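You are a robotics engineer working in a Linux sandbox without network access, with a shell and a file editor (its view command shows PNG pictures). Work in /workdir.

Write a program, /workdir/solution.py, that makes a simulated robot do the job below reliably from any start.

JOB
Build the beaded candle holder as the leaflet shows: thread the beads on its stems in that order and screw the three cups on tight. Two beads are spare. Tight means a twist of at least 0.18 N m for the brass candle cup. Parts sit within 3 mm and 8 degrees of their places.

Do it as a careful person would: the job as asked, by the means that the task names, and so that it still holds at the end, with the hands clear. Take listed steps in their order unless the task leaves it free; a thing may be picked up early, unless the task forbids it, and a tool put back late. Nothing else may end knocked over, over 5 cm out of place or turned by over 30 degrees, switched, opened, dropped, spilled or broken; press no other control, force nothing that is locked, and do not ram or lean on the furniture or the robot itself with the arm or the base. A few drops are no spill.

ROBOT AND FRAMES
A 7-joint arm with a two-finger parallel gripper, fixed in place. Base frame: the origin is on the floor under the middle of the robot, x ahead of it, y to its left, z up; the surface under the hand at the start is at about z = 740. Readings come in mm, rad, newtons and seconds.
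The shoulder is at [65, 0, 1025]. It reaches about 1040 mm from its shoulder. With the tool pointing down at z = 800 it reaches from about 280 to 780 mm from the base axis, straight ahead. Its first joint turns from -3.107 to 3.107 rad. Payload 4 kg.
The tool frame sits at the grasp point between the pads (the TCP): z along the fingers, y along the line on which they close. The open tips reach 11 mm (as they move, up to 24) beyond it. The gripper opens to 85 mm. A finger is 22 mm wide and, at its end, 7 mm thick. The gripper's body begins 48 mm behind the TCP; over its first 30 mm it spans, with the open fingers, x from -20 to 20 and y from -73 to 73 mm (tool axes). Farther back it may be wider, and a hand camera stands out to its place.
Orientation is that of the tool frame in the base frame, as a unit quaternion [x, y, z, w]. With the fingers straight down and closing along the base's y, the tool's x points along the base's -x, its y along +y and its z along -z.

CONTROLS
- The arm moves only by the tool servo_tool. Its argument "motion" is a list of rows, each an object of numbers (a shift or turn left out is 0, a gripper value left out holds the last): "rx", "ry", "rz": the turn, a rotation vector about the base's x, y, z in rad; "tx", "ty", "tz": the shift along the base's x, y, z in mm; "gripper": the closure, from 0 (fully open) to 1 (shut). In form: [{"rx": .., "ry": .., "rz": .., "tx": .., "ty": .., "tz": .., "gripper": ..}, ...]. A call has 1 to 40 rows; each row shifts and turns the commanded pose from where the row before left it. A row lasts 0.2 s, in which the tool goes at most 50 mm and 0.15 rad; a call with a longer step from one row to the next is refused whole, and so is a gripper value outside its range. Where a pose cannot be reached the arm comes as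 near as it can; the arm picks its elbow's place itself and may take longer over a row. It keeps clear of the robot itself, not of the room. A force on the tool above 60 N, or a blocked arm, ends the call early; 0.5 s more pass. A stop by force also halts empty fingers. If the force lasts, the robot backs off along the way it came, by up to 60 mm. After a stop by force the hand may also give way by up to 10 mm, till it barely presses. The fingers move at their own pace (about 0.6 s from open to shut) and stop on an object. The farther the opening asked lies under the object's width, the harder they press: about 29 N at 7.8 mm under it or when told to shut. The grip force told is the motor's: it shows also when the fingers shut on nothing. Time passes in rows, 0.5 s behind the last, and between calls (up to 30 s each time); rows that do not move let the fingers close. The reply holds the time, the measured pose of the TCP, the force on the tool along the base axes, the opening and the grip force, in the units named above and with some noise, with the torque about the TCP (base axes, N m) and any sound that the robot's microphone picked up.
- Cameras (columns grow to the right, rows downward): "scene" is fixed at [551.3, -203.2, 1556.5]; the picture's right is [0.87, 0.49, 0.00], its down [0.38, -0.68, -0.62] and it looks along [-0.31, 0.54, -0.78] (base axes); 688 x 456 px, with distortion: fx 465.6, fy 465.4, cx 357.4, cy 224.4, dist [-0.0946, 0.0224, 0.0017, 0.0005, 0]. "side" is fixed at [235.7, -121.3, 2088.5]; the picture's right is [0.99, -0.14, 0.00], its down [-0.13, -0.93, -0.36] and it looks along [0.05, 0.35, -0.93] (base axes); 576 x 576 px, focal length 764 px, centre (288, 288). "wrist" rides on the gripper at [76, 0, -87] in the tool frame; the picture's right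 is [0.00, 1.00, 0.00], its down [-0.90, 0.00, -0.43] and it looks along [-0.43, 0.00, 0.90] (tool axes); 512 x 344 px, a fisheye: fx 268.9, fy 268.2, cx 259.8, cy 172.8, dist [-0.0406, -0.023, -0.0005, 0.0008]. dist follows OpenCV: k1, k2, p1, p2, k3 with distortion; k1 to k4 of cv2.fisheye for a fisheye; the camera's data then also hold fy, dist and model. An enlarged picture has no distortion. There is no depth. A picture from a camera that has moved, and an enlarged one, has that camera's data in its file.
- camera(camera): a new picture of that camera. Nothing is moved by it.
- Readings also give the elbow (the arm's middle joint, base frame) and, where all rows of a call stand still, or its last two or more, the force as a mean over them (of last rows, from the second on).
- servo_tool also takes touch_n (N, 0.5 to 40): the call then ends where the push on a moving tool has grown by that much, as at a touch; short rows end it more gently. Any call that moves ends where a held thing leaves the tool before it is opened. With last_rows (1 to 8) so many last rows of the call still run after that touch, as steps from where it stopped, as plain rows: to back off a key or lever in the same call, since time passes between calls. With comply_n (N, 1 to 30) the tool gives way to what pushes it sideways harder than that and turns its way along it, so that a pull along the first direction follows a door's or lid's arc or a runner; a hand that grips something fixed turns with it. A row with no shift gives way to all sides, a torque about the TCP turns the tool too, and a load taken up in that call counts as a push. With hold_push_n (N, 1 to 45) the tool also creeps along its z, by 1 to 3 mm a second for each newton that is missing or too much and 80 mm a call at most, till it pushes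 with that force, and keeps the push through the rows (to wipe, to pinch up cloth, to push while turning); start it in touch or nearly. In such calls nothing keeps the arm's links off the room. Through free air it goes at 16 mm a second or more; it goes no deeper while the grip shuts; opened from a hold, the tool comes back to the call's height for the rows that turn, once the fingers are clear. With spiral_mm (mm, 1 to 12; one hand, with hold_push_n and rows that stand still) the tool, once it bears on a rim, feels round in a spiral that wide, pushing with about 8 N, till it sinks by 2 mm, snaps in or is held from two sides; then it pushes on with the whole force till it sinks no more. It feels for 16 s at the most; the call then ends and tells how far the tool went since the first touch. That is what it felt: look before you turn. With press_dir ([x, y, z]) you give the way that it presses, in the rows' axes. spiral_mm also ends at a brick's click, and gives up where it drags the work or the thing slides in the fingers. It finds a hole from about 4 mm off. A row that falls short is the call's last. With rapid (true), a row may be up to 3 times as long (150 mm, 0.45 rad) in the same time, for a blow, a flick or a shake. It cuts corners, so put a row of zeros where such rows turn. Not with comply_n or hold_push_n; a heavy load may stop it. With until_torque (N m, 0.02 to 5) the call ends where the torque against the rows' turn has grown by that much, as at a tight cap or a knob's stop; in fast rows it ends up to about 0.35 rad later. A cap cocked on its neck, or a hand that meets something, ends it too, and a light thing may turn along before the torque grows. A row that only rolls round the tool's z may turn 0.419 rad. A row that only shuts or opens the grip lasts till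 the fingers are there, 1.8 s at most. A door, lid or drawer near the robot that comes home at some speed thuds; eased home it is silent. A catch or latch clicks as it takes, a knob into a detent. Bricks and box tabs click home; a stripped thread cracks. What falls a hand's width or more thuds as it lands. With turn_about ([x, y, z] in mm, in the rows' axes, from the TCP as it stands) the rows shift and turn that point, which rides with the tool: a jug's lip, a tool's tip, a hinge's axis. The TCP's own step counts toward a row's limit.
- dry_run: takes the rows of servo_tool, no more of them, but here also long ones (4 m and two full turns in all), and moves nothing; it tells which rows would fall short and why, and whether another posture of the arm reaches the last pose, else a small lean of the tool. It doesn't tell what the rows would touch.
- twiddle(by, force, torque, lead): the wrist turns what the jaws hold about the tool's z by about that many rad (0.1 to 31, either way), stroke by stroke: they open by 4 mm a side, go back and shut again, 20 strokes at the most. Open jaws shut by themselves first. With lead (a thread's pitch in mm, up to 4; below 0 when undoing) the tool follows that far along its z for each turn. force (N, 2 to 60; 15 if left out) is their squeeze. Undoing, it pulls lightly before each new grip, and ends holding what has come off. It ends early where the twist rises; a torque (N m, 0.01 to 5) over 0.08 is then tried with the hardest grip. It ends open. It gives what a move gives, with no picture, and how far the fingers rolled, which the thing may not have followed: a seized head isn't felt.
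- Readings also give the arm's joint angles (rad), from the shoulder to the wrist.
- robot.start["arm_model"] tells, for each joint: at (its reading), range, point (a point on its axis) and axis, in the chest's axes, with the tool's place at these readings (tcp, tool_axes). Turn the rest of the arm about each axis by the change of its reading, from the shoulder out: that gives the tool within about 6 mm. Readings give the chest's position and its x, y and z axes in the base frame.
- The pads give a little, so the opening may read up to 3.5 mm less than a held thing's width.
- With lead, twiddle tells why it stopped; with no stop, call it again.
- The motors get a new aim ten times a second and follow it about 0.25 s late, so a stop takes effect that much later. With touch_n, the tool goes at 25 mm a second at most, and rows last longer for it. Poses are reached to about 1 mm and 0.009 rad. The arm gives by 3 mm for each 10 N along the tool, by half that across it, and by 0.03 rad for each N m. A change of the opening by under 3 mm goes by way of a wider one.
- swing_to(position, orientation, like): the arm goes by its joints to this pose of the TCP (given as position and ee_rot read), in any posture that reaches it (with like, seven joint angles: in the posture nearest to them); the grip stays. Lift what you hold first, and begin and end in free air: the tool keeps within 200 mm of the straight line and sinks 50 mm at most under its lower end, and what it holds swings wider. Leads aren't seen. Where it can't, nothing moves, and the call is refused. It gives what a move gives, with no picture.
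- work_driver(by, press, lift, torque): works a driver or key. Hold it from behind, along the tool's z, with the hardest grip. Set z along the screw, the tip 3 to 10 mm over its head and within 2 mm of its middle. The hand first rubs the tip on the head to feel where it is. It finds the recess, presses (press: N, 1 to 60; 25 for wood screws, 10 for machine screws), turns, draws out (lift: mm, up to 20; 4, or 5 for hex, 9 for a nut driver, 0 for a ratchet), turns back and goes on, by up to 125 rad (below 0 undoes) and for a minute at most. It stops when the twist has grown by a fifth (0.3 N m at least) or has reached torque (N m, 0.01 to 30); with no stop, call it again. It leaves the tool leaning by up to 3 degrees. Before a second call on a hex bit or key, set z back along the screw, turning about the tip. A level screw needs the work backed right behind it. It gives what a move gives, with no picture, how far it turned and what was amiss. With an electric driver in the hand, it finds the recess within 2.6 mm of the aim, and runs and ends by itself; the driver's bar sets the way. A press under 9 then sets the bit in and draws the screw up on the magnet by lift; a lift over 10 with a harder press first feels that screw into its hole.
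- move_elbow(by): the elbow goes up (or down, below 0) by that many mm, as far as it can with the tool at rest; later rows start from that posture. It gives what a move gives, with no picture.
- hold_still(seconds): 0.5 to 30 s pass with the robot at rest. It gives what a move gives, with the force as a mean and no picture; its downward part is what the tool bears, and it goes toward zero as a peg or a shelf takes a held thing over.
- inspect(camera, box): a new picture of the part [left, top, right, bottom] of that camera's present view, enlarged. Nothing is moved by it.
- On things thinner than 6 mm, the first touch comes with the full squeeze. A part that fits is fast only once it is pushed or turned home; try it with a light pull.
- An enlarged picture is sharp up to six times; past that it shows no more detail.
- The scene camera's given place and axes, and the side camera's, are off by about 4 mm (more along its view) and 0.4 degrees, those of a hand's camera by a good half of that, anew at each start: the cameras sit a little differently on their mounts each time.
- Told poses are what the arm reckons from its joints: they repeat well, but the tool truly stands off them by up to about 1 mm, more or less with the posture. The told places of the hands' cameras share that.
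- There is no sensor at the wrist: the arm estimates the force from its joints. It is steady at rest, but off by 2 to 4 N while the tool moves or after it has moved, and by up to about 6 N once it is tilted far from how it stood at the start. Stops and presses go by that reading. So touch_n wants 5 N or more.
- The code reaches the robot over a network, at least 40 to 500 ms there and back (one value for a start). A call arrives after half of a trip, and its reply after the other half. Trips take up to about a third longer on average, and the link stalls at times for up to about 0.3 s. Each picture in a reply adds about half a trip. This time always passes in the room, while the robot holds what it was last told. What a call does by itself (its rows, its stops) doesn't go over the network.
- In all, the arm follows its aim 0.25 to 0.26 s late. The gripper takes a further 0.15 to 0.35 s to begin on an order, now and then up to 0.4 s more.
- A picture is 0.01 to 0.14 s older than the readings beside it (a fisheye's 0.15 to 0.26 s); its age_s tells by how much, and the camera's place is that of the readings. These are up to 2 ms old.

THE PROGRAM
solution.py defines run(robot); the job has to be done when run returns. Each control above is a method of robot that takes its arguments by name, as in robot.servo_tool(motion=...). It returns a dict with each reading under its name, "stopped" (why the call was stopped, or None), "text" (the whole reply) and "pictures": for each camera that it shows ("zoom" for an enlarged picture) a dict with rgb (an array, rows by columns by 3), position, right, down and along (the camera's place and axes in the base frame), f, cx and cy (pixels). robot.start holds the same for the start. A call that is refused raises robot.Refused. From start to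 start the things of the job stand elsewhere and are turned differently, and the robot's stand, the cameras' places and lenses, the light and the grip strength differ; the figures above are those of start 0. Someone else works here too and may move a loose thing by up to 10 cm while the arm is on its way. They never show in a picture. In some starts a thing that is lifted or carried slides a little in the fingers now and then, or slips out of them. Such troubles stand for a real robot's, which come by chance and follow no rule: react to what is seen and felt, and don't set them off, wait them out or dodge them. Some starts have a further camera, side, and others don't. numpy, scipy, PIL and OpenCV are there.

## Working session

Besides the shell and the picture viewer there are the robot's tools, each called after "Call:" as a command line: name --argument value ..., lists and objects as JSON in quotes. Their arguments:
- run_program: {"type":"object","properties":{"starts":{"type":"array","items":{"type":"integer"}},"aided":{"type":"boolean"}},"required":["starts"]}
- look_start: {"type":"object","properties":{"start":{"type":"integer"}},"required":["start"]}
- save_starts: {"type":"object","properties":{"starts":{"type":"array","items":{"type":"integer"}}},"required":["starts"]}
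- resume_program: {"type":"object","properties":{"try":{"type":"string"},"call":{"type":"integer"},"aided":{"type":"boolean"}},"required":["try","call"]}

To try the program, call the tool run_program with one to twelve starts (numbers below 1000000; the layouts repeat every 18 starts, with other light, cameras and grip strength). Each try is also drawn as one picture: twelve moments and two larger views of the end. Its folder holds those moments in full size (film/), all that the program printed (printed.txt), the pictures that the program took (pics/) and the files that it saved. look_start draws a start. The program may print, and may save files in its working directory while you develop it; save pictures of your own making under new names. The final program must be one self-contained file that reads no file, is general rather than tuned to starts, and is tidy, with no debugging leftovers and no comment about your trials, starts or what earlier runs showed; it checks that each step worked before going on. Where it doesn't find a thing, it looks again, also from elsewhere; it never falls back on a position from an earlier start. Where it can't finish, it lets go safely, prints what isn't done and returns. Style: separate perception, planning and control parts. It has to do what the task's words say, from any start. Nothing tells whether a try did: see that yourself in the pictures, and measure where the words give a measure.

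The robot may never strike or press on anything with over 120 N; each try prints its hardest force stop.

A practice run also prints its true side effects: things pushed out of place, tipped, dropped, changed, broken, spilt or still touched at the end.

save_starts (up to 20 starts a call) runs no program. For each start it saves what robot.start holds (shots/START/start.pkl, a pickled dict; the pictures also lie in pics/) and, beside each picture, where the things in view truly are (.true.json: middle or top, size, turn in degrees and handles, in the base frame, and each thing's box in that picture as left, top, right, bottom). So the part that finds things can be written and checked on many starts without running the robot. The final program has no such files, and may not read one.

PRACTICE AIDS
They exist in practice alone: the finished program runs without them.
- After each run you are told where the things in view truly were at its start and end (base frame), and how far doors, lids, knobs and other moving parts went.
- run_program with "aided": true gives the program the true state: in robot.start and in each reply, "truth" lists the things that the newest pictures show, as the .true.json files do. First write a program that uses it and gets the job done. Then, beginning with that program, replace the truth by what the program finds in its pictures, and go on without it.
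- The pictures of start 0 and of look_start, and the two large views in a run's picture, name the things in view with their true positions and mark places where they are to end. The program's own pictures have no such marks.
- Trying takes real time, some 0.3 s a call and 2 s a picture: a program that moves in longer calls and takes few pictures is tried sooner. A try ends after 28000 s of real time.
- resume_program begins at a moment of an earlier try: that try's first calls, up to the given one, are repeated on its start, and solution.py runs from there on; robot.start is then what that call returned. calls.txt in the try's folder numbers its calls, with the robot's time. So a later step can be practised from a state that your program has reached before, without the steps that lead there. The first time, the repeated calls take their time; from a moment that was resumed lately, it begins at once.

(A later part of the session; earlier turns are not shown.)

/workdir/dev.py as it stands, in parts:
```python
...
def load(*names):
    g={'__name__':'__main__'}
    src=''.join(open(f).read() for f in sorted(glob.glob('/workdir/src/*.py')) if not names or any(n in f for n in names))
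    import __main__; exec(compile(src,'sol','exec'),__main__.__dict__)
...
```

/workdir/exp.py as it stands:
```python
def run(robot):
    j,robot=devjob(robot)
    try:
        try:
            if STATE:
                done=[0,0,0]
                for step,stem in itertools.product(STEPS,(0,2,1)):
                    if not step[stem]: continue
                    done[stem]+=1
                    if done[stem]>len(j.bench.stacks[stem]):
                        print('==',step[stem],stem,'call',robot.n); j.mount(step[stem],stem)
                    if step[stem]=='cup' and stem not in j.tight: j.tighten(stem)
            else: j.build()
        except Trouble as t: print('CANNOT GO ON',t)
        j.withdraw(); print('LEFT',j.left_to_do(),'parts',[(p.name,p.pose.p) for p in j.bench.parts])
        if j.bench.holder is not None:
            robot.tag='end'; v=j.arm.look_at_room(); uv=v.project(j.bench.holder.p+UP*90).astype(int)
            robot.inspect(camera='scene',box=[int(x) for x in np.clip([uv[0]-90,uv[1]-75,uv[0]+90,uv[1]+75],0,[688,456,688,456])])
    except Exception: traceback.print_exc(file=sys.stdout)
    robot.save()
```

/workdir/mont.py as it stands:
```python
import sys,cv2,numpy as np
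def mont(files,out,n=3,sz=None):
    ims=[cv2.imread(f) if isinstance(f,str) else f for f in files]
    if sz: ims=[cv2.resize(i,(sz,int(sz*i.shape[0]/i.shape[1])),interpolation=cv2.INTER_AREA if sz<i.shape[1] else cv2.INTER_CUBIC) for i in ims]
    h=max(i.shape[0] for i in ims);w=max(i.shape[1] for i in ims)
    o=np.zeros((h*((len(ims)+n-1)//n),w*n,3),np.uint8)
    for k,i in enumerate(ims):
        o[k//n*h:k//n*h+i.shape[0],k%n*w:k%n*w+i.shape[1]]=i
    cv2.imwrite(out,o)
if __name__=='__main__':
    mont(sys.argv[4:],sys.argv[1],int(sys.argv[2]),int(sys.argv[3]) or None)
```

```bash
cd /workdir && cat src/80_job*
```

```text
# ======================================================================================
# The job
# ======================================================================================

class Job:
    """Builds the holder part by part, and looks again after anything unexpected."""
    ATTEMPTS = 14
    CLOSE_DETAIL = 5.0
    CATCH_TURN = 2.5 * np.pi
    STUCK_GAP = 9.0
    # The hand's swivel and tilt in degrees, and how far it stands aside.
    CALIBRATION_STANCES = [(0, 0, 0), (-70, 0, 0), (-75, 28, 0), (0, 0, 80), (0, 0, -80), (70, 0, 0), (75, 28, 0),
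                           (40, 10, 80), (40, 10, -80), (-40, 10, 80), (-40, 10, -80), (-100, 10, 0), (100, 10, 0)]

    def __init__(self, robot):
        self.arm, self.bench = Arm(robot), Bench()
        self.planner = Planner(self.arm.reach, self.bench, self.arm.mount.p)
        self.held, self.calibrated = None, False
        self.turned, self.tight = [self.CATCH_TURN] * 3, set()

    def travel(self, goal, opening=None):
        arm = self.arm
        path = self.planner.route(arm.command, goal, max(arm.opening, opening or 0), self.held)
        if path is None:
            raise Trouble("there is no free way")
        arm.go(*path, opening=opening, rest=1)
        arm.raise_elbow()

    def visit(self, poses):
        """Go to the first of the poses that can be reached. Returns whether there was one."""
        for pose in itertools.islice(poses, 3):
            with contextlib.suppress(Trouble):
                self.travel(pose)
                return True
            print('   visit failed')
        return False

    def untwist(self):
        """Go up into free air, and swing the arm back into its plain posture there."""
        arm = self.arm
        lookout = self.planner.lookout(arm.reach.bearing(arm.pose.p), 470, 380)
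        self.visit([lookout])
        print('   untwist',arm.reply['joint angles'])
        if arm.pose.p[2] > self.bench.level + 300:
            arm.unwind(lookout)

    # ---- Taking stock ----

    def holder_sightings(self):
        """Places of the holder and the leaflet's board as seen from high above, led by the room's camera."""
        arm, planner = self.arm, self.planner
        room = arm.look_at_room()
        leads = [(score, pose) for score, pose in holder_candidates(room, np.zeros(2), 900, 6) if score > 0.4]
        bearings = [arm.reach.bearing(pose.p) for _, pose in leads[:1]]
        bearings += list(arm.reach.bearing(arm.pose.p) + np.radians([0, -35, -70, 35, 70]))
        for bearing, (radius, tilt) in itertools.product(bearings, [(480, 15), (560, 5)]):
            lookout = planner.lookout(bearing, radius, 350, deg(tilt))
            if not arm.unwound:
                arm.unwind(lookout)
            if not self.visit([lookout]):
                continue
            view, ranking = arm.look(), []
            for score, pose in holder_candidates(view, planner.lookout(bearing, 600, 0).p, 420, 3):
                backing = max((other for other, lead in leads if flat_distance(lead.p, pose.p) < 25), default=0.0)
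                if score + backing > 0.55:
                    board, match = find_board([room, view], Pose(np.r_[pose.p[:2], TABLE], pose.R))
                    print('holder %.2f %.2f %.2f'%(score,backing,match),pose.p)
                    ranking.append((score + backing + 2 * match if match > 0.45 else 0.0, pose, board))
            rank, holder, board = max(ranking, key=lambda entry: entry[0], default=(0.0, None, None))
            if rank > 1.7:
                yield holder, board
            room = arm.look_at_room()

    def sight_tip(self, stem, swivel, tilt=0, aside=0):
        """Look at a stem's top from one side. Returns the view and the tip's place in it, or None."""
        arm, guess, capped = self.arm, self.bench.tips[stem], "cup" in self.bench.stacks[stem]
        axes = tool_axes(arm.reach.bearing(guess) + deg(swivel), deg(tilt))
        pose = Pose(guess + UP * (80 if capped else 55) + aside * axes[:, 1], axes)
        if not (self.planner.is_free(pose, arm.opening) and self.visit([pose])):
            return None
        view = arm.look_closely(guess, 42 if capped else 22)
        fit = fit_capped_tip(view, guess, 14, self.bench.grey) if capped else fit_tip(view, guess, 12)
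        print('sight',stem,swivel,tilt,aside,fit.pose.p-guess,'%.2f'%fit.support)
        return (view, fit.pose.p) if fit.support > 0.45 else None

    def true_up_camera(self):
        """Find how the hand camera sits on its mount, from looks at the middle stem's tip from several sides."""
        bench, sightings, found = self.bench, [], None
        for count, stance in enumerate(self.CALIBRATION_STANCES, 1):
            sightings += filter(None, [self.sight_tip(1, *stance)])
            if sightings:
                bench.set_holder(Pose(np.median([seen for _, seen in sightings], axis=0), bench.holder.R))
            found = calibrate(sightings, bench.tips[1][2], 7 if count < len(self.CALIBRATION_STANCES) else 5)
            if found or count >= 6 and not sightings:
                break
        if found:
            self.arm.correction, middle = found
            print('cal',self.arm.correction.p,np.degrees(Rotation.from_matrix(self.arm.correction.R).as_rotvec()),middle)
            bench.set_holder(Pose(middle, bench.holder.R))
            self.calibrated = True

    def locate_tip(self, stem):
        """A stem's tip as two looks from different sides agree on it, or None."""
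        places = []
        for _, seen in filter(None, (self.sight_tip(stem, swivel) for swivel in (0, -50, 50, 100, -100))):
            for other in places:
                if flat_distance(seen, other) < 2:
                    return (seen + other) / 2
            places.append(seen)
        return None

    def measure_stems(self):
        """Measure the holder where it is thought to stand. Returns whether it is there."""
        tips = {}
        for stem in (1, 0, 2):
            if (tip := self.locate_tip(stem)) is not None:
                tips[stem] = tip
        pose = holder_pose(tips)
        if pose:
            print('stems',pose.p-self.bench.holder.p,'%.2f'%np.degrees(azimuth_of(pose.R[:,0])-azimuth_of(self.bench.holder.R[:,0])),list(tips))
            self.bench.set_holder(pose)
        return pose is not None

    def find_holder(self):
        if self.calibrated and self.measure_stems():
            return
        for holder, self.bench.board in self.holder_sightings():
            self.bench.set_holder(holder)
            if not self.calibrated:
                self.true_up_camera()
            if self.calibrated and self.measure_stems():
                return
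        raise Trouble("the holder is not to be seen", final=True)

    def glance(self):
        """Take a wide picture and bring the list of loose parts up to date."""
        top = TopView(self.arm.look(), self.bench, self.held)
        update_parts(self.bench, top)
        self.bench.grey = 0.8 * self.bench.grey + 0.2 * top.grey
        self.bench.note_spots(top.bare_spots())

    def look_at(self, point, distance, swivel=0):
        turns, tilts = (swivel, 0, 60, -60), (10, 0, 22, 35, 48, -12)
        if self.visit(self.planner.views_of(point, distance, turns, tilts, self.arm.opening, self.held)):
            self.glance()

    def survey(self, sweep=0):
        """Look over the whole work area; each further sweep looks from other places."""
        distance, swivel, alongs = [(340, 0, (-390, -130, 130, 390)),
                                    (300, 40, (-480, -240, 0, 240, 480)),
                                    (260, -50, (-500, -300, -100, 100, 300, 500))][sweep % 3]
        for along, across in [(along, -150) for along in alongs] + [(along, 110) for along in alongs[::-1]]:
            self.look_at(self.bench.holder.to_world([along, across, 0]), distance, swivel)
        print('survey',sorted((p.name,round(p.votes.get(p.name,0),1)) for p in self.bench.parts))

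    # ---- Picking and putting down ----

    def choose(self, name, stem):
        """The part of that kind that is easiest to take, with its grasp."""
        for sweep in range(1, 5):
            options = []
            for part in self.bench.parts:
                if part.name == name and part.failures < 3 * sweep and (grasp := self.planner.grasp(part, stem)):
                    doubt = 6 * max(0.0, 0.6 - part.votes[name])
                    options.append((grasp.cost + doubt + 2 * part.failures, len(options), part, grasp))
            if options:
                return min(options)[2:]
            if sweep == 2:
                self.bench.parts.clear()
            if sweep < 4:
                self.survey(sweep)
        raise Trouble(f"no {name} part is in sight and within reach", final=True)

    def approach(self, part, grasp, stem):
        """Hover over a part and measure it. Returns the grasp to take."""
        arm, bench, name = self.arm, self.bench, part.name
        for _ in range(3):
            self.travel(grasp.hover, grasp.opening)
            self.glance()
            if part not in bench.parts or part.name != name:
                self.look_at(part.pose.p, 280)
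                raise Trouble(f"the {name} part is no longer where it was")
            pose = examine_loose(arm.look_closely(part.pose.p, part.kind.ball + 13), part, bench)
            if pose is None:
                raise Trouble(f"the {name} part is not clearly seen")
            part.pose, part.detail = pose, self.CLOSE_DETAIL
            grasp = self.planner.grasp(part, stem, arm.pose)
            if grasp is None:
                raise Trouble(f"the fingers find no room at the {name} part")
            if arm.miss(grasp.hover) < 22:
                break
        self.travel(grasp.hover, grasp.opening)
        return grasp

    def take(self, part, grasp):
        arm = self.arm
        print('   grasp cost %.1f tilt %.0f swivel %.0f'%(grasp.cost,np.degrees(angle_between(grasp.pose.axis,-UP)),np.degrees(arm.reach.facing(grasp.pose)-arm.reach.bearing(grasp.pose.p))))
        if arm.feel_toward(grasp.pose, 5.0):
            if arm.miss(grasp.pose) > 7:
                arm.go(grasp.hover)
                raise Trouble(f"a finger met something beside the {part.name} part")
            arm.go(arm.pose.shifted(3 * UP))
        arm.grip(0.0)
        print('   grip',arm.opening,arm.reply['grasp_force'],arm.pose.p-grasp.pose.p)
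        if abs(arm.opening - grasp.width) > 4:
            arm.grip(grasp.opening)
            arm.go(grasp.hover)
            raise Trouble(f"the fingers missed the {part.name} part")
        self.bench.parts.remove(part)
        inside = upended(part.name, arm.pose.inverse() @ part.pose)
        self.held = Part(part.name, Pose(inside.p * [1, 0, 1], inside.R))
        arm.go(arm.command.shifted(UP * 40), pace=20, rest=1)
        self.measure_held()

    def pick(self, name, stem):
        part, grasp = self.choose(name, stem)
        try:
            self.take(part, self.approach(part, grasp, stem))
        except Trouble:
            part.failures += 1
            raise

    def measure_held(self, view=None, on_stem=False):
        """Bring the held part's pose in the fingers up to date. Returns whether it was clearly seen."""
        arm, held = self.arm, self.held
        self.check_grip()
        view = view or arm.look_closely(arm.pose.to_world(held.pose.p), held.kind.ball + 7)
        fit = examine_held(view, held, self.bench, on_stem)
        inside = upended(held.name, arm.pose.inverse() @ fit.pose)
        print('   held',inside.p,inside.axis,'moved %.1f %.0fdeg sup %.2f hole %.2f share %.2f'%(np.linalg.norm(inside.p-self.held.pose.p),np.degrees(angle_between(inside.axis,self.held.pose.axis)),fit.support,fit.hole,fit.share))
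        seen = fit.support > 0.42 and abs(inside.p[1]) < 4
        if seen:
            held.pose = inside
        return seen

    def check_grip(self):
        if self.arm.opening < 7:
            raise Trouble(f"the {self.held.name} part has slipped out")

    def put_down(self):
        """Stand the held part on a bare spot of the table, so that it can be taken anew."""
        arm, bench, held = self.arm, self.bench, self.held
        for _ in range(3):
            pose = self.planner.landing(held, arm.pose)
            if pose is None:
                self.survey(held.failures)
                raise Trouble("there is no room to put the part down")
            if arm.miss(pose.shifted(UP * 50)) < 15:
                break
            self.travel(pose.shifted(UP * 50))
            self.glance()
            self.measure_held()
        self.travel(pose.shifted(UP * 50))
        arm.feel_toward(pose.shifted(UP * 6), 5.0) or arm.feel_toward(pose.shifted(UP * -3), 1.5)
        print('   put down',arm.pose.p-pose.p)
        self.check_grip()
        bench.parts.append(Part(held.name, arm.pose @ held.pose, 1.0, {held.name: 1.0}))
        self.let_go(16)
        arm.go(arm.command.shifted(-50 * arm.command.axis), pace=20)

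    def let_go(self, spread):
        self.arm.grip(max(self.arm.opening, self.held.kind.width) + spread)
        self.held = None

    # ---- Work at the stems ----

    def line_up(self, stem):
        """Hold the part beside a stem's tip and measure both. Returns the way down, or None if there is none."""
        arm, bench, held = self.arm, self.bench, self.held
        for _ in range(4):
            plan = self.planner.threading(held, stem)
            if plan is None:
                return None
            self.travel(plan.viewing(arm.mount.p))
            before, tip = held.pose, bench.tips[stem]
            view = arm.look_closely([tip - UP * 8, arm.pose.to_world(held.pose.p)], held.kind.ball + 4)
            if not self.measure_held(view):
                raise Trouble(f"the {held.name} part is not clearly seen in the fingers")
            if angle_between(before.axis, held.pose.axis) < deg(5) and np.linalg.norm(before.p - held.pose.p) < 4:
                fit = fit_tip(view, tip, 5, [(held.kind.shape, arm.pose @ held.pose), *bench.top_part(stem)], slack=1.5)
                print('   tip',fit.pose.p-tip,'sup %.2f share %.2f'%(fit.support,fit.share),'tilt %.0f depth %.0f'%(np.degrees(angle_between(plan.axes[:,2],-UP)),plan.depth))
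                if fit.support < (0.37 if flat_distance(fit.pose.p, tip) < 1.2 else 0.45):
                    raise Trouble("the stem's tip is not clearly seen")
                bench.tips[stem] = np.r_[(tip + fit.pose.p)[:2] / 2, tip[2]]
                return Threading(swing(plan.axes @ held.pose.axis, UP) @ plan.axes, held, fit.pose.p, plan.depth)
        raise Trouble(f"the {held.name} part keeps sliding in the fingers")

    def insert(self, plan):
        """Bring the held part down over the stem, and make sure that the stem is in its hole."""
        arm, held = self.arm, self.held
        entry, enough = min(plan.depth, CUP_LEAD_IN + 2), CUP_LEAD_IN - 1.5 if held.name == "cup" else plan.depth - 2
        arm.go(plan.at(-14), plan.at(-3), pace=15, rest=1)
        for force in (7.0, 11.0, 14.0):
            touched = plan.depth_at(arm.pose) < entry - 1 and arm.feel_toward(plan.at(entry), 2.5, force)
            if not touched and plan.depth > entry:
                arm.feel_toward(plan.at(plan.depth), 5.0, force + 2)
            if not 1.3 < plan.depth_at(arm.pose) < enough:
                break
        self.measure_held(on_stem=True)
        pose = arm.pose @ held.pose
        depth = plan.tip[2] - pose.p[2] + held.kind.shape.height / 2
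        print('   inserted depth %.1f of %.1f'%(depth,plan.depth),(pose.p-plan.tip)[:2],'lean %.1f'%np.degrees(angle_between(pose.axis,UP)),arm.reply['wrist_force'])
        askew = angle_between(pose.axis, UP) > deg(16) and depth < held.kind.shape.height
        if depth < 5 or flat_distance(pose.p, plan.tip) > 4.5 or askew:
            raise Trouble(f"the stem missed the hole of the {held.name} part")

    def catch_thread(self, tip):
        """Give the held cup its first turns. A hand that is off the stem's axis would drag the holder along."""
        arm = self.arm
        if angle_between(arm.pose.axis, -UP) > deg(1.2) or np.hypot(*self.held.pose.p[:2]) > 1.3:
            print('   recentre')
            arm.grip(self.held.kind.width + 12)
            arm.follow([Pose(np.r_[tip[:2], arm.command.p[2]], swing(arm.command.axis, -UP) @ arm.command.R)], rest=1)
        arm.spin(self.CATCH_TURN)

    def leave_stem(self):
        """Rise straight off a stem that stands between or just under the fingers."""
        arm = self.arm
        for tip, _ in itertools.product(self.bench.tips, range(3)):
            if flat_distance(tip, arm.pose.p) < 40 and arm.pose.p[2] < tip[2] + 60:
                arm.follow([Pose(np.r_[arm.command.p[:2], tip[2] + 66], arm.command.R)], pace=20)

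    def gap_under(self, stem, sides):
        """How far above its seat the last part of a stack sits, or None if it is not to be seen there."""
        arm, bench = self.arm, self.bench
        tip, ball, gaps = bench.tips[stem], KINDS[bench.stacks[stem][-1]].ball, []
        poses = [Pose(tip + UP * 66, tool_axes(arm.reach.bearing(tip) + deg(swivel), deg(tilt)))
                 for swivel, tilt in ((0, 0), (-60, 0), (60, 0), (-110, 10), (110, 10), (25, 15))]
        for pose in sorted(filter(self.planner.is_free, poses), key=arm.miss)[:sides]:
            if self.visit([pose]):
                gap = examine_stack(arm.look_closely([bench.seat(stem).p, tip], ball + 4), stem, bench)
                gaps += [] if gap is None else [gap]
                if gaps and abs(gaps[-1]) < 6:
                    break
        return min(gaps, key=abs, default=None)

    def ease_down(self, name, stem, gap):
        """Take a part that hangs above a stack, and draw it down as far as the hand may go."""
        arm, bench, kind = self.arm, self.bench, KINDS[name]
        inside = Pose(UP * (Hand.tip(kind.width) - 10 + kind.hold), turn([np.pi, 0, 0]))
        plan = self.planner.threading(Part(name, inside), stem)
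        depth = bench.tips[stem][2] - bench.stack_top(stem) - gap
        if plan and depth < plan.depth and self.visit([plan.at(-45)]):
            arm.grip(kind.width + 14)
            if not arm.feel_toward(plan.at(depth), 5.0):
                arm.grip(0.0)
                arm.feel_toward(plan.at(plan.depth), 2.5, 8.0)
                arm.grip(kind.width + 14)
            self.leave_stem()

    def finds_stray(self, name):
        """Whether a part of that kind lies on the table that was not there before."""
        known = list(self.bench.parts)
        self.survey()
        return any(part.name == name and part.votes[name] > 0.5 and part not in known for part in self.bench.parts)

    def settle(self, name, stem, threaded):
        """Whether a part that left the fingers at a stem now rests on its stack. If so, it is noted there."""
        stack, drift = self.bench.stacks[stem], flat_distance(self.arm.pose.p, self.bench.tips[stem])
        stack.append(name)
        self.leave_stem()
        gap = None if threaded and name == "cup" and drift > 2.5 else self.gap_under(stem, 2)
        if gap is None:
            if threaded:
                self.find_holder()
            gap = self.gap_under(stem, 4)
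        if gap is not None and gap > self.STUCK_GAP:
            print('   STUCK',gap)
            self.ease_down(stack.pop(), stem, gap)
            stack.append(name)
            if (self.gap_under(stem, 5) or 0.0) > self.STUCK_GAP:
                raise Trouble(f"the {stack.pop()} part hangs high on its stem", final=True)
        print('  settled',name,stem,gap,'t',self.arm.reply['time'])
        if gap is None and (not threaded or self.finds_stray(name)):
            stack.pop()
            return False
        return True

    def recover(self, stem):
        """Get clear after a mishap. Returns whether the held part was lost close to the stem."""
        arm = self.arm
        arm.pause()
        place = arm.pose.p
        self.leave_stem()
        if self.held is None:
            return False
        if arm.opening > 7:
            self.held.failures += 1
            return False
        self.let_go(14)
        self.look_at(np.r_[place[:2], self.bench.level], 330)
        return flat_distance(place, self.bench.tips[stem]) < 60

    def mount(self, name, stem):
        """Get a part of that kind onto a stem."""
        for _ in range(self.ATTEMPTS):
            threaded = False
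            try:
                if self.arm.is_twisted():
                    self.untwist()
                if self.held is None:
                    self.pick(name, stem)
                stalled = self.held.failures >= 3
                plan = None if stalled else self.line_up(stem)
                if plan is None:
                    self.put_down()
                    if stalled:
                        self.find_holder()
                    continue
                self.insert(plan)
                if name == "cup":
                    self.catch_thread(plan.tip)
                self.let_go(14)
                threaded = True
            except Trouble as trouble:
                print('  TROUBLE',trouble)
                if trouble.final:
                    raise
                if not self.recover(stem):
                    continue
            if self.settle(name, stem, threaded):
                return
        raise Trouble(f"the {name} part does not go on its stem")

    def screw_down(self, stem, may_undo):
        """Run a cup down its thread by the dish and wrench it. Returns the twist that it is left with.

        A cup that binds long before the thread's end sits askew, and is backed off if that is allowed.
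        """
        arm, grasp = self.arm, self.planner.dish_grasp(stem)
        self.travel(grasp.hover, grasp.opening)
        if arm.feel_toward(grasp.pose, 5.0):
            raise Trouble("a finger met the cup")
        for _ in range(3):
            rolled, rose = arm.spin(4 * np.pi)
            self.turned[stem] += rolled
            if rose:
                break
        if may_undo and self.turned[stem] < 0.7 * THREAD_TURN:
            self.turned[stem] += arm.spin(-self.turned[stem])[0]
            arm.grip(grasp.opening)
            return 0.0
        twist = arm.wrench(TIGHT + 0.12)
        print('   twist %.2f turned %.1f'%(twist,self.turned[stem]))
        return twist

    def tighten(self, stem):
        """Screw a cup tight, and measure the holder afterwards, since the twist may have shifted it."""
        for attempt in range(5):
            with contextlib.suppress(Trouble):
                if self.screw_down(stem, may_undo=attempt < 2) > TIGHT + 0.04:
                    self.tight.add(stem)
            self.leave_stem()
            self.find_holder()
            if stem in self.tight:
                return

    # ---- The whole ----

    def build(self):
        self.find_holder()
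        self.survey()
        for step, stem in itertools.product(STEPS, (0, 2, 1)):
            if step[stem]:
                print('==',step[stem],stem,'call',self.arm.robot.n)
                self.mount(step[stem], stem)
            if step[stem] == "cup":
                self.tighten(stem)

    def withdraw(self):
        """Put down what is still held, and take the hand well clear of the work."""
        arm = self.arm
        for _ in range(4):
            self.leave_stem()
            if self.held and arm.opening > 7:
                with contextlib.suppress(Trouble):
                    self.put_down()
        bearing = arm.reach.bearing(arm.pose.p)
        self.visit(self.planner.lookout(bearing, radius, 320) for radius in (430, 480, 530))

    def left_to_do(self):
        lines = []
        for stem, side in enumerate(("left", "middle", "right")):
            missing = [step[stem] for step in STEPS if step[stem]][len(self.bench.stacks[stem]):]
            if missing:
                lines.append(f"the {side} stem lacks: {', '.join(missing)}")
            elif stem not in self.tight:
                lines.append(f"the {side} cup is not known to be tight")
        return lines


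def run(robot):
    job = Job(robot)
    try:
        job.build()
    except Trouble as trouble:
        print(f"Cannot go on: {trouble}.")
    job.withdraw()
    left = job.left_to_do()
    print(f"Not done: {'; '.join(left)}." if left else "The candle holder is built and its cups are tight.")
```

```bash
cd /workdir && cat src/70_control*; ls src; cat build.sh
```

```text
# ======================================================================================
# Control
# ======================================================================================

class Trouble(Exception):
    """A step did not go as planned; unless that is final, the job looks again and tries anew."""

    def __init__(self, reason, final=False):
        super().__init__(reason)
        self.final = final


class Arm:
    """Moves the tool, works the fingers and takes pictures."""
    FULL_OPENING = 85.0
    WRENCH_STEP = 0.08

    def __init__(self, robot):
        self.robot, self.reach = robot, Reach(robot.start)
        self.note(robot.start, steady=False)
        self.lens = robot.start["pictures"]["wrist"]
        self.mount = self.pose.inverse() @ View(self.lens).told
        self.correction = Pose(np.zeros(3))
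        self.unwound = False

    def call(self, control, **arguments):
        try:
            return getattr(self.robot, control)(**arguments)
        except self.robot.Refused as refusal:
            raise Trouble(f"{control} was refused: {refusal}") from refusal

    def note(self, reply, steady=True):
        """Take in a reply. Rows count from the commanded pose, so that is tracked beside the measured one."""
        self.reply = reply
        self.pose = Pose(np.array(reply["position"], float), Rotation.from_quat(reply["ee_rot"]).as_matrix())
        self.opening = float(reply["opening"])
        if steady and not reply["stopped"] and self.miss(self.command) < 2.5:
            lag = Rotation.from_matrix(self.pose.R @ self.command.R.T).as_rotvec()
            self.command = Pose(self.command.p + 0.1 * (self.pose.p - self.command.p), turn(0.1 * lag) @ self.command.R)
        else:
            self.command = self.pose
        return reply

    def miss(self, goal):
        """Distance from a goal, a degree counting as much as a millimetre."""
        angle = Rotation.from_matrix(self.pose.R @ goal.R.T).magnitude()
        return max(float(np.linalg.norm(self.pose.p - goal.p)), float(np.degrees(angle)))

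    @staticmethod
    def row(a, b):
        values = np.r_[b.p - a.p, Rotation.from_matrix(b.R @ a.R.T).as_rotvec()]
        return dict(zip(("tx", "ty", "tz", "rx", "ry", "rz"), map(float, values)))

    def steps(self, goals, pace):
        """Poses 0.2 s apart that ease in and out of each goal."""
        poses = [self.command]
        for goal in goals:
            at, length, angle = self.reach.between(poses[-1], goal)
            for count in itertools.count(1):
                ramp = np.minimum(np.minimum(np.arange(1, count + 1), np.arange(count, 0, -1)) * 0.34, 1.0)
                if ramp.sum() >= max(length / pace, angle / 0.14):
                    break
            poses += [at(s) for s in np.cumsum(ramp) / ramp.sum()]
        return poses

    def follow(self, goals, opening=None, pace=45.0, rest=0, **options):
        """Go through the goals in turn. Returns why the move was stopped, or None."""
        poses = self.steps(goals, pace)
        poses += [poses[-1]] * rest
        for first in range(0, len(poses) - 1, 40):
            stretch = [self.command] + poses[first + 1:first + 41]
            rows = [self.row(a, b) for a, b in zip(stretch, stretch[1:])]
            if opening is not None:
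                rows[0]["gripper"] = self.closure(opening)
            self.command = stretch[-1]
            stopped = self.note(self.call("servo_tool", motion=rows, **options))["stopped"]
            if stopped:
                return stopped
            if self.miss(stretch[-1]) > 5:
                return "the arm fell short"
        return None

    def go(self, *goals, **options):
        stopped = self.follow(goals, **options)
        if stopped:
            raise Trouble(stopped)

    def feel_toward(self, goal, pace, force=6.0):
        """Move gently until the goal or a touch. Returns whether the move ended early."""
        return self.follow([goal], pace=pace, rest=1, touch_n=force) is not None

    def closure(self, opening):
        return float(np.clip(1 - opening / self.FULL_OPENING, 0, 1))

    def grip(self, opening):
        self.note(self.call("servo_tool", motion=[{"gripper": self.closure(opening)}]))

    def is_twisted(self):
        """Whether the wrist has flipped over, or a joint along the arm is near its end."""
        joints = self.reply["joint angles"]
        return joints[5] < 0 or abs(joints[4]) > 1.7 or abs(joints[2]) > 2.0 or abs(joints[6]) > 2.9

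    def unwind(self, goal):
        """Swing to a pose in the plain elbow-up posture, from which all of the table is in reach."""
        bearing = self.reach.bearing(goal.p)
        like = [bearing, 0.3, 0.0, 1.4, 0.0, 1.4, float(self.reach.facing(goal) - bearing)]
        with contextlib.suppress(Trouble):
            self.note(self.call("swing_to", position=goal.p.tolist(), like=like,
                                orientation=Rotation.from_matrix(goal.R).as_quat().tolist()), steady=False)
            self.unwound = True

    def raise_elbow(self):
        """The elbow creeps sideways as the tool turns. Bring it back up, short of the top, where it would jerk."""
        sag = self.reach.elbow(self.pose)[2] - self.reply["elbow"][2]
        if sag > 25:
            print('   elbow',round(sag))
            reply = self.call("move_elbow", by=float(sag - 12))
            if np.linalg.norm(reply["position"] - self.pose.p) > 2:
                reply = self.call("hold_still", seconds=1.0)
            self.note(reply)

    def pause(self):
        self.note(self.call("hold_still", seconds=0.5), steady=False)

    def roll(self, angle):
        """Turn the tool about the upright. Returns the twist that it then feels against screwing on."""
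        count = max(3, int(abs(angle) / 0.3) + 1)
        return self.note(self.call("servo_tool", motion=[{"rz": angle / count}] * count), steady=False)["moment"][2]

    def spin(self, angle):
        """Screw what stands between the fingers on by that angle, or back, and end open with the wrist centred.

        Returns how far the fingers rolled, and whether the twist rose before that.
        """
        lead, torque = (THREAD_PITCH, 0.25) if angle > 0 else (-THREAD_PITCH, 0.7)
        reply = self.note(self.call("twiddle", by=angle, force=15, torque=torque, lead=lead), steady=False)
        if reply["grasp_force"] < 5:
            self.roll(-reply["joint angles"][6])
        return float(np.sign(angle) * abs(reply.get("fingers rolled", angle))), "twist" in (reply["stopped"] or "")

    def wrench(self, aim):
        """Turn on with the hardest grip until the twist reaches the aim or the pads slip. Returns the twist.

        Single readings scatter and hold the wrist's own friction, so they are averaged and set against a free turn.
        """
        opening, twists = self.opening, []
        self.roll(1.4)
        idle = [self.roll(-self.WRENCH_STEP) for _ in range(7)][1:]
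        self.grip(0.0)
        while len(twists) < 16 and (len(twists) < 8 or np.mean(twists[-6:]) - np.mean(idle) < aim):
            twists.append(self.roll(-self.WRENCH_STEP))
        print('   wrench',self.opening,self.reply['grasp_force'],end=' ')
        self.grip(opening)
        idle += [self.roll(-self.WRENCH_STEP) for _ in range(6)]
        print('idle',np.array(idle),'twists',np.array(twists))
        return float(max(np.mean(twists[-6:]), np.mean(twists[-12:])) - np.mean(idle))

    def _view(self, picture):
        return View(picture, self.correction, Hand(self.pose, self.opening))

    def look(self):
        return self._view(self.call("camera", camera="wrist")["pictures"]["wrist"])

    def look_at_room(self):
        return View(self.call("camera", camera="scene")["pictures"]["scene"])

    def look_closely(self, points, margin):
        """An enlarged picture of the points with so many mm around them."""
        points = np.atleast_2d(points)
        lens = View(self.lens)
        lens.camera = self.pose @ self.mount @ self.correction
        uv = lens.project(points)
        pads = np.array([[margin * lens.scale(p)] for p in points])
        low, high = (uv - pads).min(0), (uv + pads).max(0)
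        half = float(np.clip((high - low).max() / 2, 40, lens.size.min() / 2))
        middle = np.clip((low + high) / 2, half, lens.size - half)
        box = [int(v) for v in np.r_[middle - half, middle + half]]
        return self._view(self.call("inspect", camera="wrist", box=box)["pictures"]["zoom"])
10_geometry.py
20_kit.py
25_hand.py
30_view.py
35_fixtures.py
40_parts.py
50_arm_model.py
55_planner.py
70_control.py
80_job.py
#!/bin/sh
# ./build.sh exp.py  -> dev build ;  ./build.sh -> final
cd /workdir; if [ -n "$1" ]; then cat src/*.py devrec.py "$@" > solution.py; else cat src/*.py | grep -v "^ *print('" > solution.py; fi
python3 -c "import solution" && wc -l solution.py
```

```bash
cd /workdir && d=$(ls -d runs/036_start86); ls $d; sed -n 105,150p $d/calls.txt | cut -c1-260; grep -n -A28 '== white' $d/log.txt | head -120 | cut -c1-220
```

```text
calls.txt
film
film.png
log.pkl
log.txt
pics
printed.txt
solution.py
states.pkl
105 213.6 s servo_tool
106 217.2 s servo_tool
107 219.3 s servo_tool
108 221.3 s servo_tool
109 221.7 s inspect
110 224.8 s servo_tool
111 225.2 s inspect
112 227.9 s servo_tool
113 230.7 s servo_tool
114 232.5 s servo_tool
115 234.4 s servo_tool
116 236.4 s servo_tool
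117 236.9 s inspect
118 238.6 s hold_still
119 240.6 s servo_tool
120 242.3 s servo_tool
121 244.9 s servo_tool
122 245.4 s camera
123 247.7 s servo_tool
124 248.2 s inspect
125 251.4 s servo_tool
126 251.8 s inspect
127 253.7 s servo_tool
128 254.2 s inspect
129 257.3 s servo_tool
130 257.7 s inspect
131 261.5 s servo_tool
132 262.0 s inspect
133 265.7 s servo_tool
134 266.1 s inspect
135 273.4 s servo_tool
136 273.9 s camera
137 274.7 s inspect
138 276.5 s servo_tool
139 280.0 s servo_tool
140 282.2 s servo_tool
141 284.2 s servo_tool
142 284.7 s inspect
143 287.6 s servo_tool
144 288.0 s inspect
145 289.8 s hold_still
146 291.4 s servo_tool
147 294.2 s servo_tool
148 294.7 s inspect
149 296.5 s hold_still
150 298.0 s servo_tool
53:== white 0 call 101
54-   loose white [288.52 329.40 746.77] tilt 0 sup 0.81 hole 0.79 share 1.00 height 1.7
55-   grasp cost 0.3 tilt 0 swivel 0
56-   grip 29.7 30.9 [-0.17  0.18  0.18]
57-   held [ 0.58  0.53 19.43] [ 0.01 -0.00 -1.00] moved 1.4 0deg sup 0.82 hole 0.81 share 0.90
58-   held [ 0.65  0.78 22.96] [ 0.01  0.00 -1.00] moved 3.5 0deg sup 0.79 hole 0.81 share 0.92
59-   tip [-0.23 -0.04  0.00] sup 0.71 share 1.00 tilt 0 depth 52
60-   [114 servo_tool t=232.5] stopped in row 5: the held thing left the tool; the commanded pose is now the measured one | None | [233.1, 571.8, 893.1] [0.9, 0.5, 0.7] 14.8 
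61-   [115 servo_tool t=234.4] stopped in row 5: the force on the tool changed by as much as was asked; the commanded pose now lies on the row's line, as far along as the tool got | None | [233.3, 571.9, 892.5] [0.0, 0.4
62-   [116 servo_tool t=236.4] stopped in row 5: the force on the tool changed by as much as was asked; the commanded pose now lies on the row's line, as far along as the tool got | None | [233.2, 572.1, 892.0] [-0.7, 0.
63-   held [ 1.01  6.34 27.28] [ 0.00  0.19 -0.98] moved 7.1 11deg sup 0.76 hole 0.09 share 0.65
64-   inserted depth 16.0 of 52.0 [-3.41  3.39] lean 0.6 [-0.7, 0.9, 0.0]
65-  TROUBLE the stem missed the hole of the white part
66-  settled white 0 None t 265.7
67-   loose white [142.96 432.79 746.86] tilt 1 sup 0.81 hole 0.80 share 1.00 height 1.7
68-   grasp cost 0.3 tilt 0 swivel 0
69-   grip 29.7 30.5 [-0.42 -0.00  0.18]
70-   held [ 1.12  1.20 19.85] [ 0.00  0.01 -1.00] moved 1.7 0deg sup 0.79 hole 0.82 share 0.88
71-   held [ 1.24  0.62 23.16] [-0.00 -0.01 -1.00] moved 3.4 1deg sup 0.81 hole 0.82 share 0.88
72-   tip [ 0.16 -0.11 -0.00] sup 0.11 share 1.00 tilt 0 depth 52
73-  TROUBLE the stem's tip is not clearly seen
74-   held [ 0.73  0.70 23.27] [ 0.00 -0.02 -1.00] moved 0.5 0deg sup 0.77 hole 0.71 share 0.87
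75-   tip [ 0.02  0.05 -0.00] sup 0.25 share 1.00 tilt 1 depth 52
76-  TROUBLE the stem's tip is not clearly seen
77-   held [ 1.85  0.39 23.04] [-0.01 -0.01 -1.00] moved 1.2 0deg sup 0.78 hole 0.82 share 0.86
78-   tip [-0.23  0.24  0.00] sup 0.16 share 1.00 tilt 1 depth 52
79-  TROUBLE the stem's tip is not clearly seen
80-   held [ 1.12  0.88 22.44] [-0.00 -0.02 -1.00] moved 1.1 0deg sup 0.78 hole 0.73 share 0.87
81-   [160 servo_tool t=318.8] stopped in row 8: the force on the tool changed by as much as was asked; the commanded pose now lies on the row's line, as far along as the tool got | None | [124.1, 565.8, 769.2] [1.3, -0.
```

```bash
cd /workdir && cat devrec.py exp.py; cat lg.py t22.py; d=$(ls -d runs/036_start104); sed -n 485,512p $d/calls.txt | cut -c1-260
```

```text
import sys, pickle, time, base64, zlib, traceback
STATE=None
class Rec:
    def __init__(s,robot):
        s._r=robot; s.start=robot.start; s.Refused=robot.Refused; s.log=[]; s.last=robot.start; s.tag=''; s.n=0; s.state=lambda:None; s.states={}
    def __getattr__(s,k):
        f=getattr(s._r,k)
        def g(**a):
            s.states[s.n]=s.state()
            s.n+=1
            r=f(**a)
            if 'position' in r: s.last=r
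            if r.get('stopped') or r.get('heard') or k=='twiddle': print(f'   [{s.n} {k} t={r["time"]}]',r.get('stopped'),'|',r.get('heard'),'|',r['position'],r['wrist_force'],r['opening'],r.get('fingers rolled',''))
            for c,p in r.get('pictures',{}).items():
                p=dict(p); p['rgb']=cv2.imencode('.jpg',np.ascontiguousarray(p['rgb'][...,::-1]),[1,95,cv2.IMWRITE_JPEG_SAMPLING_FACTOR,cv2.IMWRITE_JPEG_SAMPLING_FACTOR_444])[1].ravel()
                s.log.append(dict(pic=p,cam=c,tag=s.tag,n=s.n,truth=r.get('truth'),state=s.state(),reply={k:v for k,v in s.last.items() if k not in('pictures','truth','arm_model','text')}))
            return r
        return g
    def save(s):
        start={k:v for k,v in s.start.items() if k!='truth'}; start['pictures']={'wrist':start['pictures']['wrist']}
        s.states['start']=start; s.states[s.n]=s.state()
        pickle.dump(s.log,open('log.pkl','wb')); pickle.dump(s.states,open('states.pkl','wb')); sys.stdout.flush()
def dump(job):
    b=job.bench; P=lambda p:p and (p.p,p.R)
    return dict(level=b.level,holder=P(b.holder),board=P(b.board),tips=list(b.tips),stacks=[list(x) for x in b.stacks],parts=[(p.name,P(p.pose),p.detail) for p in b.parts],cor=P(job.arm.correction),held=job.held and (job.held.name,P(job.held.pose)),grey=b.grey,spots=np.array(list(b.spots.values()),np.float32),tight=set(job.tight))
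def devjob(robot):
    sys.stdout=open('log.txt','w',buffering=1); robot=Rec(robot); np.set_printoptions(precision=2,suppress=True,linewidth=200,floatmode='fixed')
    if STATE: robot.start,st=pickle.loads(zlib.decompress(base64.b64decode(STATE)))
    j=Job(robot); robot.state=lambda:dump(j)
    if STATE:
        b=j.bench; b.holder=Pose(*st['holder']); b.board=Pose(*st['board']); b.tips=list(st['tips']); b.stacks=tuple(st['stacks'])
        b.parts=[Part(n,Pose(*p),d,{n:1.}) for n,p,d in st['parts']]; j.arm.correction=Pose(*st['cor']); j.arm.unwound=j.calibrated=True
        b.grey=st.get('grey',GREY); b.spots={tuple(p[:2]//30):p.astype(float) for p in st.get('spots',[])}; j.tight=st.get('tight',set())
        j.held=st['held'] and Part(st['held'][0],Pose(*st['held'][1]))
        j.arm.note(robot.hold_still(seconds=.5),steady=False)
    return j,robot
def run(robot):
    j,robot=devjob(robot)
    try:
        try:
            if STATE:
                done=[0,0,0]
                for step,stem in itertools.product(STEPS,(0,2,1)):
                    if not step[stem]: continue
                    done[stem]+=1
                    if done[stem]>len(j.bench.stacks[stem]):
                        print('==',step[stem],stem,'call',robot.n); j.mount(step[stem],stem)
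                    if step[stem]=='cup' and stem not in j.tight: j.tighten(stem)
            else: j.build()
        except Trouble as t: print('CANNOT GO ON',t)
        j.withdraw(); print('LEFT',j.left_to_do(),'parts',[(p.name,p.pose.p) for p in j.bench.parts])
        if j.bench.holder is not None:
            robot.tag='end'; v=j.arm.look_at_room(); uv=v.project(j.bench.holder.p+UP*90).astype(int)
            robot.inspect(camera='scene',box=[int(x) for x in np.clip([uv[0]-90,uv[1]-75,uv[0]+90,uv[1]+75],0,[688,456,688,456])])
    except Exception: traceback.print_exc(file=sys.stdout)
    robot.save()
import sys,pickle,cv2,numpy as np
from mont import mont
# lg.py run ncols size idx...
L=pickle.load(open(sys.argv[1]+'/log.pkl','rb'))
if len(sys.argv)<3: print([(i,l['tag'],l['n'],l['cam']) for i,l in enumerate(L)]); sys.exit()
idx=[]
for a in sys.argv[4:]: idx+=list(range(len(L))[slice(*[int(x) if x else None for x in a.split(':')])]) if ':' in a else [int(a)]
ims=[]
for i in idx:
    p=L[i]['pic']['rgb']; im=np.ascontiguousarray(p[...,::-1]) if p.ndim==3 else cv2.imdecode(p,1)
    cv2.putText(im,f"{i} {L[i]['tag']}",(4,20),0,.6,(0,0,0),4); cv2.putText(im,f"{i} {L[i]['tag']}",(4,20),0,.6,(255,255,255),1); ims.append(im)
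mont(ims,'v/a.png',int(sys.argv[2]),int(sys.argv[3]))
from dev import *; load()
from mont import mont
run=sys.argv[1]; lo,hi=int(sys.argv[2]),int(sys.argv[3]); ims=[]
for i,l in enumerate(loadlog(run)):
    if not(lo<=l['n']<=hi) or l['cam']!='zoom': continue
    v=viewof(l); st=l['state']; b=benchof(st); b.grey=st['grey']
    im=np.ascontiguousarray(v.rgb[...,::-1])
    if st['held']:
        h=Part(st['held'][0],Pose(*st['held'][1])); f=examine_held(v,h,b)
        print(i,l['n'],upended(h.name,v.hand.pose.inverse()@f.pose).axis,'%.2f %.2f'%(f.support,f.hole))
        draw(v,h.kind.shape,f.pose,im)
    cv2.putText(im,f'{i}',(4,20),0,.7,(255,0,255),2); ims.append(im)
mont(ims[:12],'v/a.png',4,400)
485 1069.2 s move_elbow
486 1069.5 s camera
487 1070.0 s inspect
488 1071.6 s servo_tool
489 1075.0 s servo_tool
490 1076.8 s servo_tool
491 1078.6 s servo_tool
492 1078.8 s inspect
493 1083.2 s servo_tool
494 1083.5 s inspect
495 1085.9 s servo_tool
496 1088.5 s servo_tool
497 1088.7 s inspect
498 1135.2 s twiddle
499 1136.6 s servo_tool
500 1138.0 s servo_tool
501 1140.9 s servo_tool
502 1143.3 s move_elbow
503 1143.5 s inspect
504 1146.5 s servo_tool
505 1148.1 s move_elbow
506 1148.3 s inspect
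507 1151.5 s servo_tool
508 1151.8 s inspect
509 1154.7 s servo_tool
510 1155.0 s inspect
511 1158.2 s servo_tool
512 1158.4 s inspect
```

```bash
cd /workdir && python3 - <<'E'
import pickle,numpy as np
L=pickle.load(open('runs/036_start86/log.pkl','rb'))
for i,l in enumerate(L):
    if 108<=l['n']<=135: print(i,l['n'],l['cam'],l['reply']['position'],l['reply']['opening'],l['reply']['grasp_force'],l['reply']['wrist_force'], l['state']['tips'][0])
E
grep -n -B14 -A14 '498 twiddle' runs/036_start104/log.txt | cut -c1-330
```

```text
43 109 zoom [287.8, 328.7, 805.3] 29.7 31.0 [0.1, 0.1, -0.4] [237.97853622 568.96290642 880.        ]
44 111 zoom [225.7, 557.6, 918.2] 29.7 30.7 [0.3, -0.7, 0.5] [237.97853622 568.96290642 880.        ]
45 117 zoom [233.2, 572.1, 892.0] 14.8 30.5 [-0.7, 0.9, 0.0] [237.86187009 568.9409998  880.        ]
46 122 wrist [227.6, 554.2, 969.1] 44.8 0.1 [-0.1, 0.7, -0.2] [237.86187009 568.9409998  880.        ]
47 124 zoom [237.3, 569.4, 946.2] 44.8 0.2 [0.1, 0.1, -0.6] [237.86187009 568.9409998  880.        ]
48 126 zoom [237.6, 568.9, 946.1] 44.8 0.0 [-0.6, -0.7, 0.6] [237.86187009 568.9409998  880.        ]
49 128 zoom [237.6, 569.0, 946.0] 44.8 0.2 [-0.7, -0.9, 0.3] [237.86187009 568.9409998  880.        ]
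50 130 zoom [238.2, 568.7, 946.0] 44.8 0.1 [0.0, -0.6, -0.4] [237.86187009 568.9409998  880.        ]
51 132 zoom [237.2, 569.1, 946.2] 44.8 0.1 [-0.4, -0.1, -0.3] [237.86187009 568.9409998  880.        ]
52 134 zoom [238.1, 568.9, 946.7] 44.8 0.0 [-0.4, -0.9, -0.2] [237.86187009 568.9409998  880.        ]
253-sight 2 0 0 0 [0.10 0.20 0.00] 0.80
254-sight 2 -50 0 0 [ 0.52 -0.11  0.00] 0.83
255-stems [  0.27  -0.11 146.67] -0.05 [1, 0, 2]
256-== cup 1 call 483
257-   elbow 29
258-   loose cup [243.28 408.88 760.14] tilt 0 sup 0.80 hole 0.00 share 1.00 height 1.1
259-   grasp cost 1.0 tilt 0 swivel 45
260-   grip 27.7 28.7 [ 0.30  1.22 -0.96]
261-   held [-0.57  0.67 22.64] [ 0.01  0.00 -1.00] moved 0.8 0deg sup 0.81 hole 0.00 share 0.73
262-   held [-0.63  0.44 22.33] [ 0.01 -0.00 -1.00] moved 0.4 0deg sup 0.80 hole 0.00 share 0.73
263-   tip [-0.49 -0.45  0.00] sup 0.62 share 0.80 tilt 0 depth 10
264-   [496 servo_tool t=1088.5] stopped in row 9: the force on the tool changed by as much as was asked; the commanded pose now lies on the row's line, as far along as the tool got | None | [297.9, 508.8, 934.3] [-0.3, 0.7, 4.0] 27.7 
265-   held [-0.27  0.09 22.39] [ 0.02 -0.00 -1.00] moved 0.5 1deg sup 0.84 hole 0.00 share 0.77
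266-   inserted depth 7.1 of 10.0 [0.09 0.32] lean 0.3 [-0.3, 0.7, 4.0]
267:   [498 twiddle t=1135.2] the force on the tool passed its limit at 68 N (the readings are from after the stop); the commanded pose is now the measured one | None | [247.5, 510.8, 928.8] [-0.2, 1.5, -1.9] 15.2 3.822
268-   elbow 90
269-sight 1 0 0 0 [-0.68 -0.00  0.00] 0.82
270-   elbow 31
271-sight 1 -50 0 0 [-1.12  0.39  0.00] 0.82
272-sight 0 0 0 0 [-0.12  0.28  0.00] 0.81
273-sight 0 -50 0 0 [-0.23 -0.07  0.00] 0.82
274-sight 2 0 0 0 [-0.06  0.84  0.00] 0.78
275-sight 2 -50 0 0 [0.09 0.14 0.00] 0.83
276-stems [ -0.43   0.19 146.67] 0.14 [1, 0, 2]
277-   stack cup [ 0.13 -0.01  2.74] along 0.3 sup 0.85 hole 0.00
278-  settled cup 1 2.7378405702369 t 1165.2
279-   [519 twiddle t=1220.8] None | None | [297.5, 508.7, 917.2] [-0.9, 0.2, 1.4] 66.7 12.566
280-   [521 twiddle t=1269.3] the twist at the wrist rose to the torque asked for | None | [297.3, 509.0, 917.6] [-0.5, 0.2, 1.7] 67.3 8.133
281-   wrench 45.5 28.6 idle [-0.01  0.05  0.01  0.09 -0.05  0.02  0.06  0.06  0.13  0.08  0.04  0.08] twists [0.33 0.43 0.49 0.25 0.49 0.40 0.35 0.56]
```

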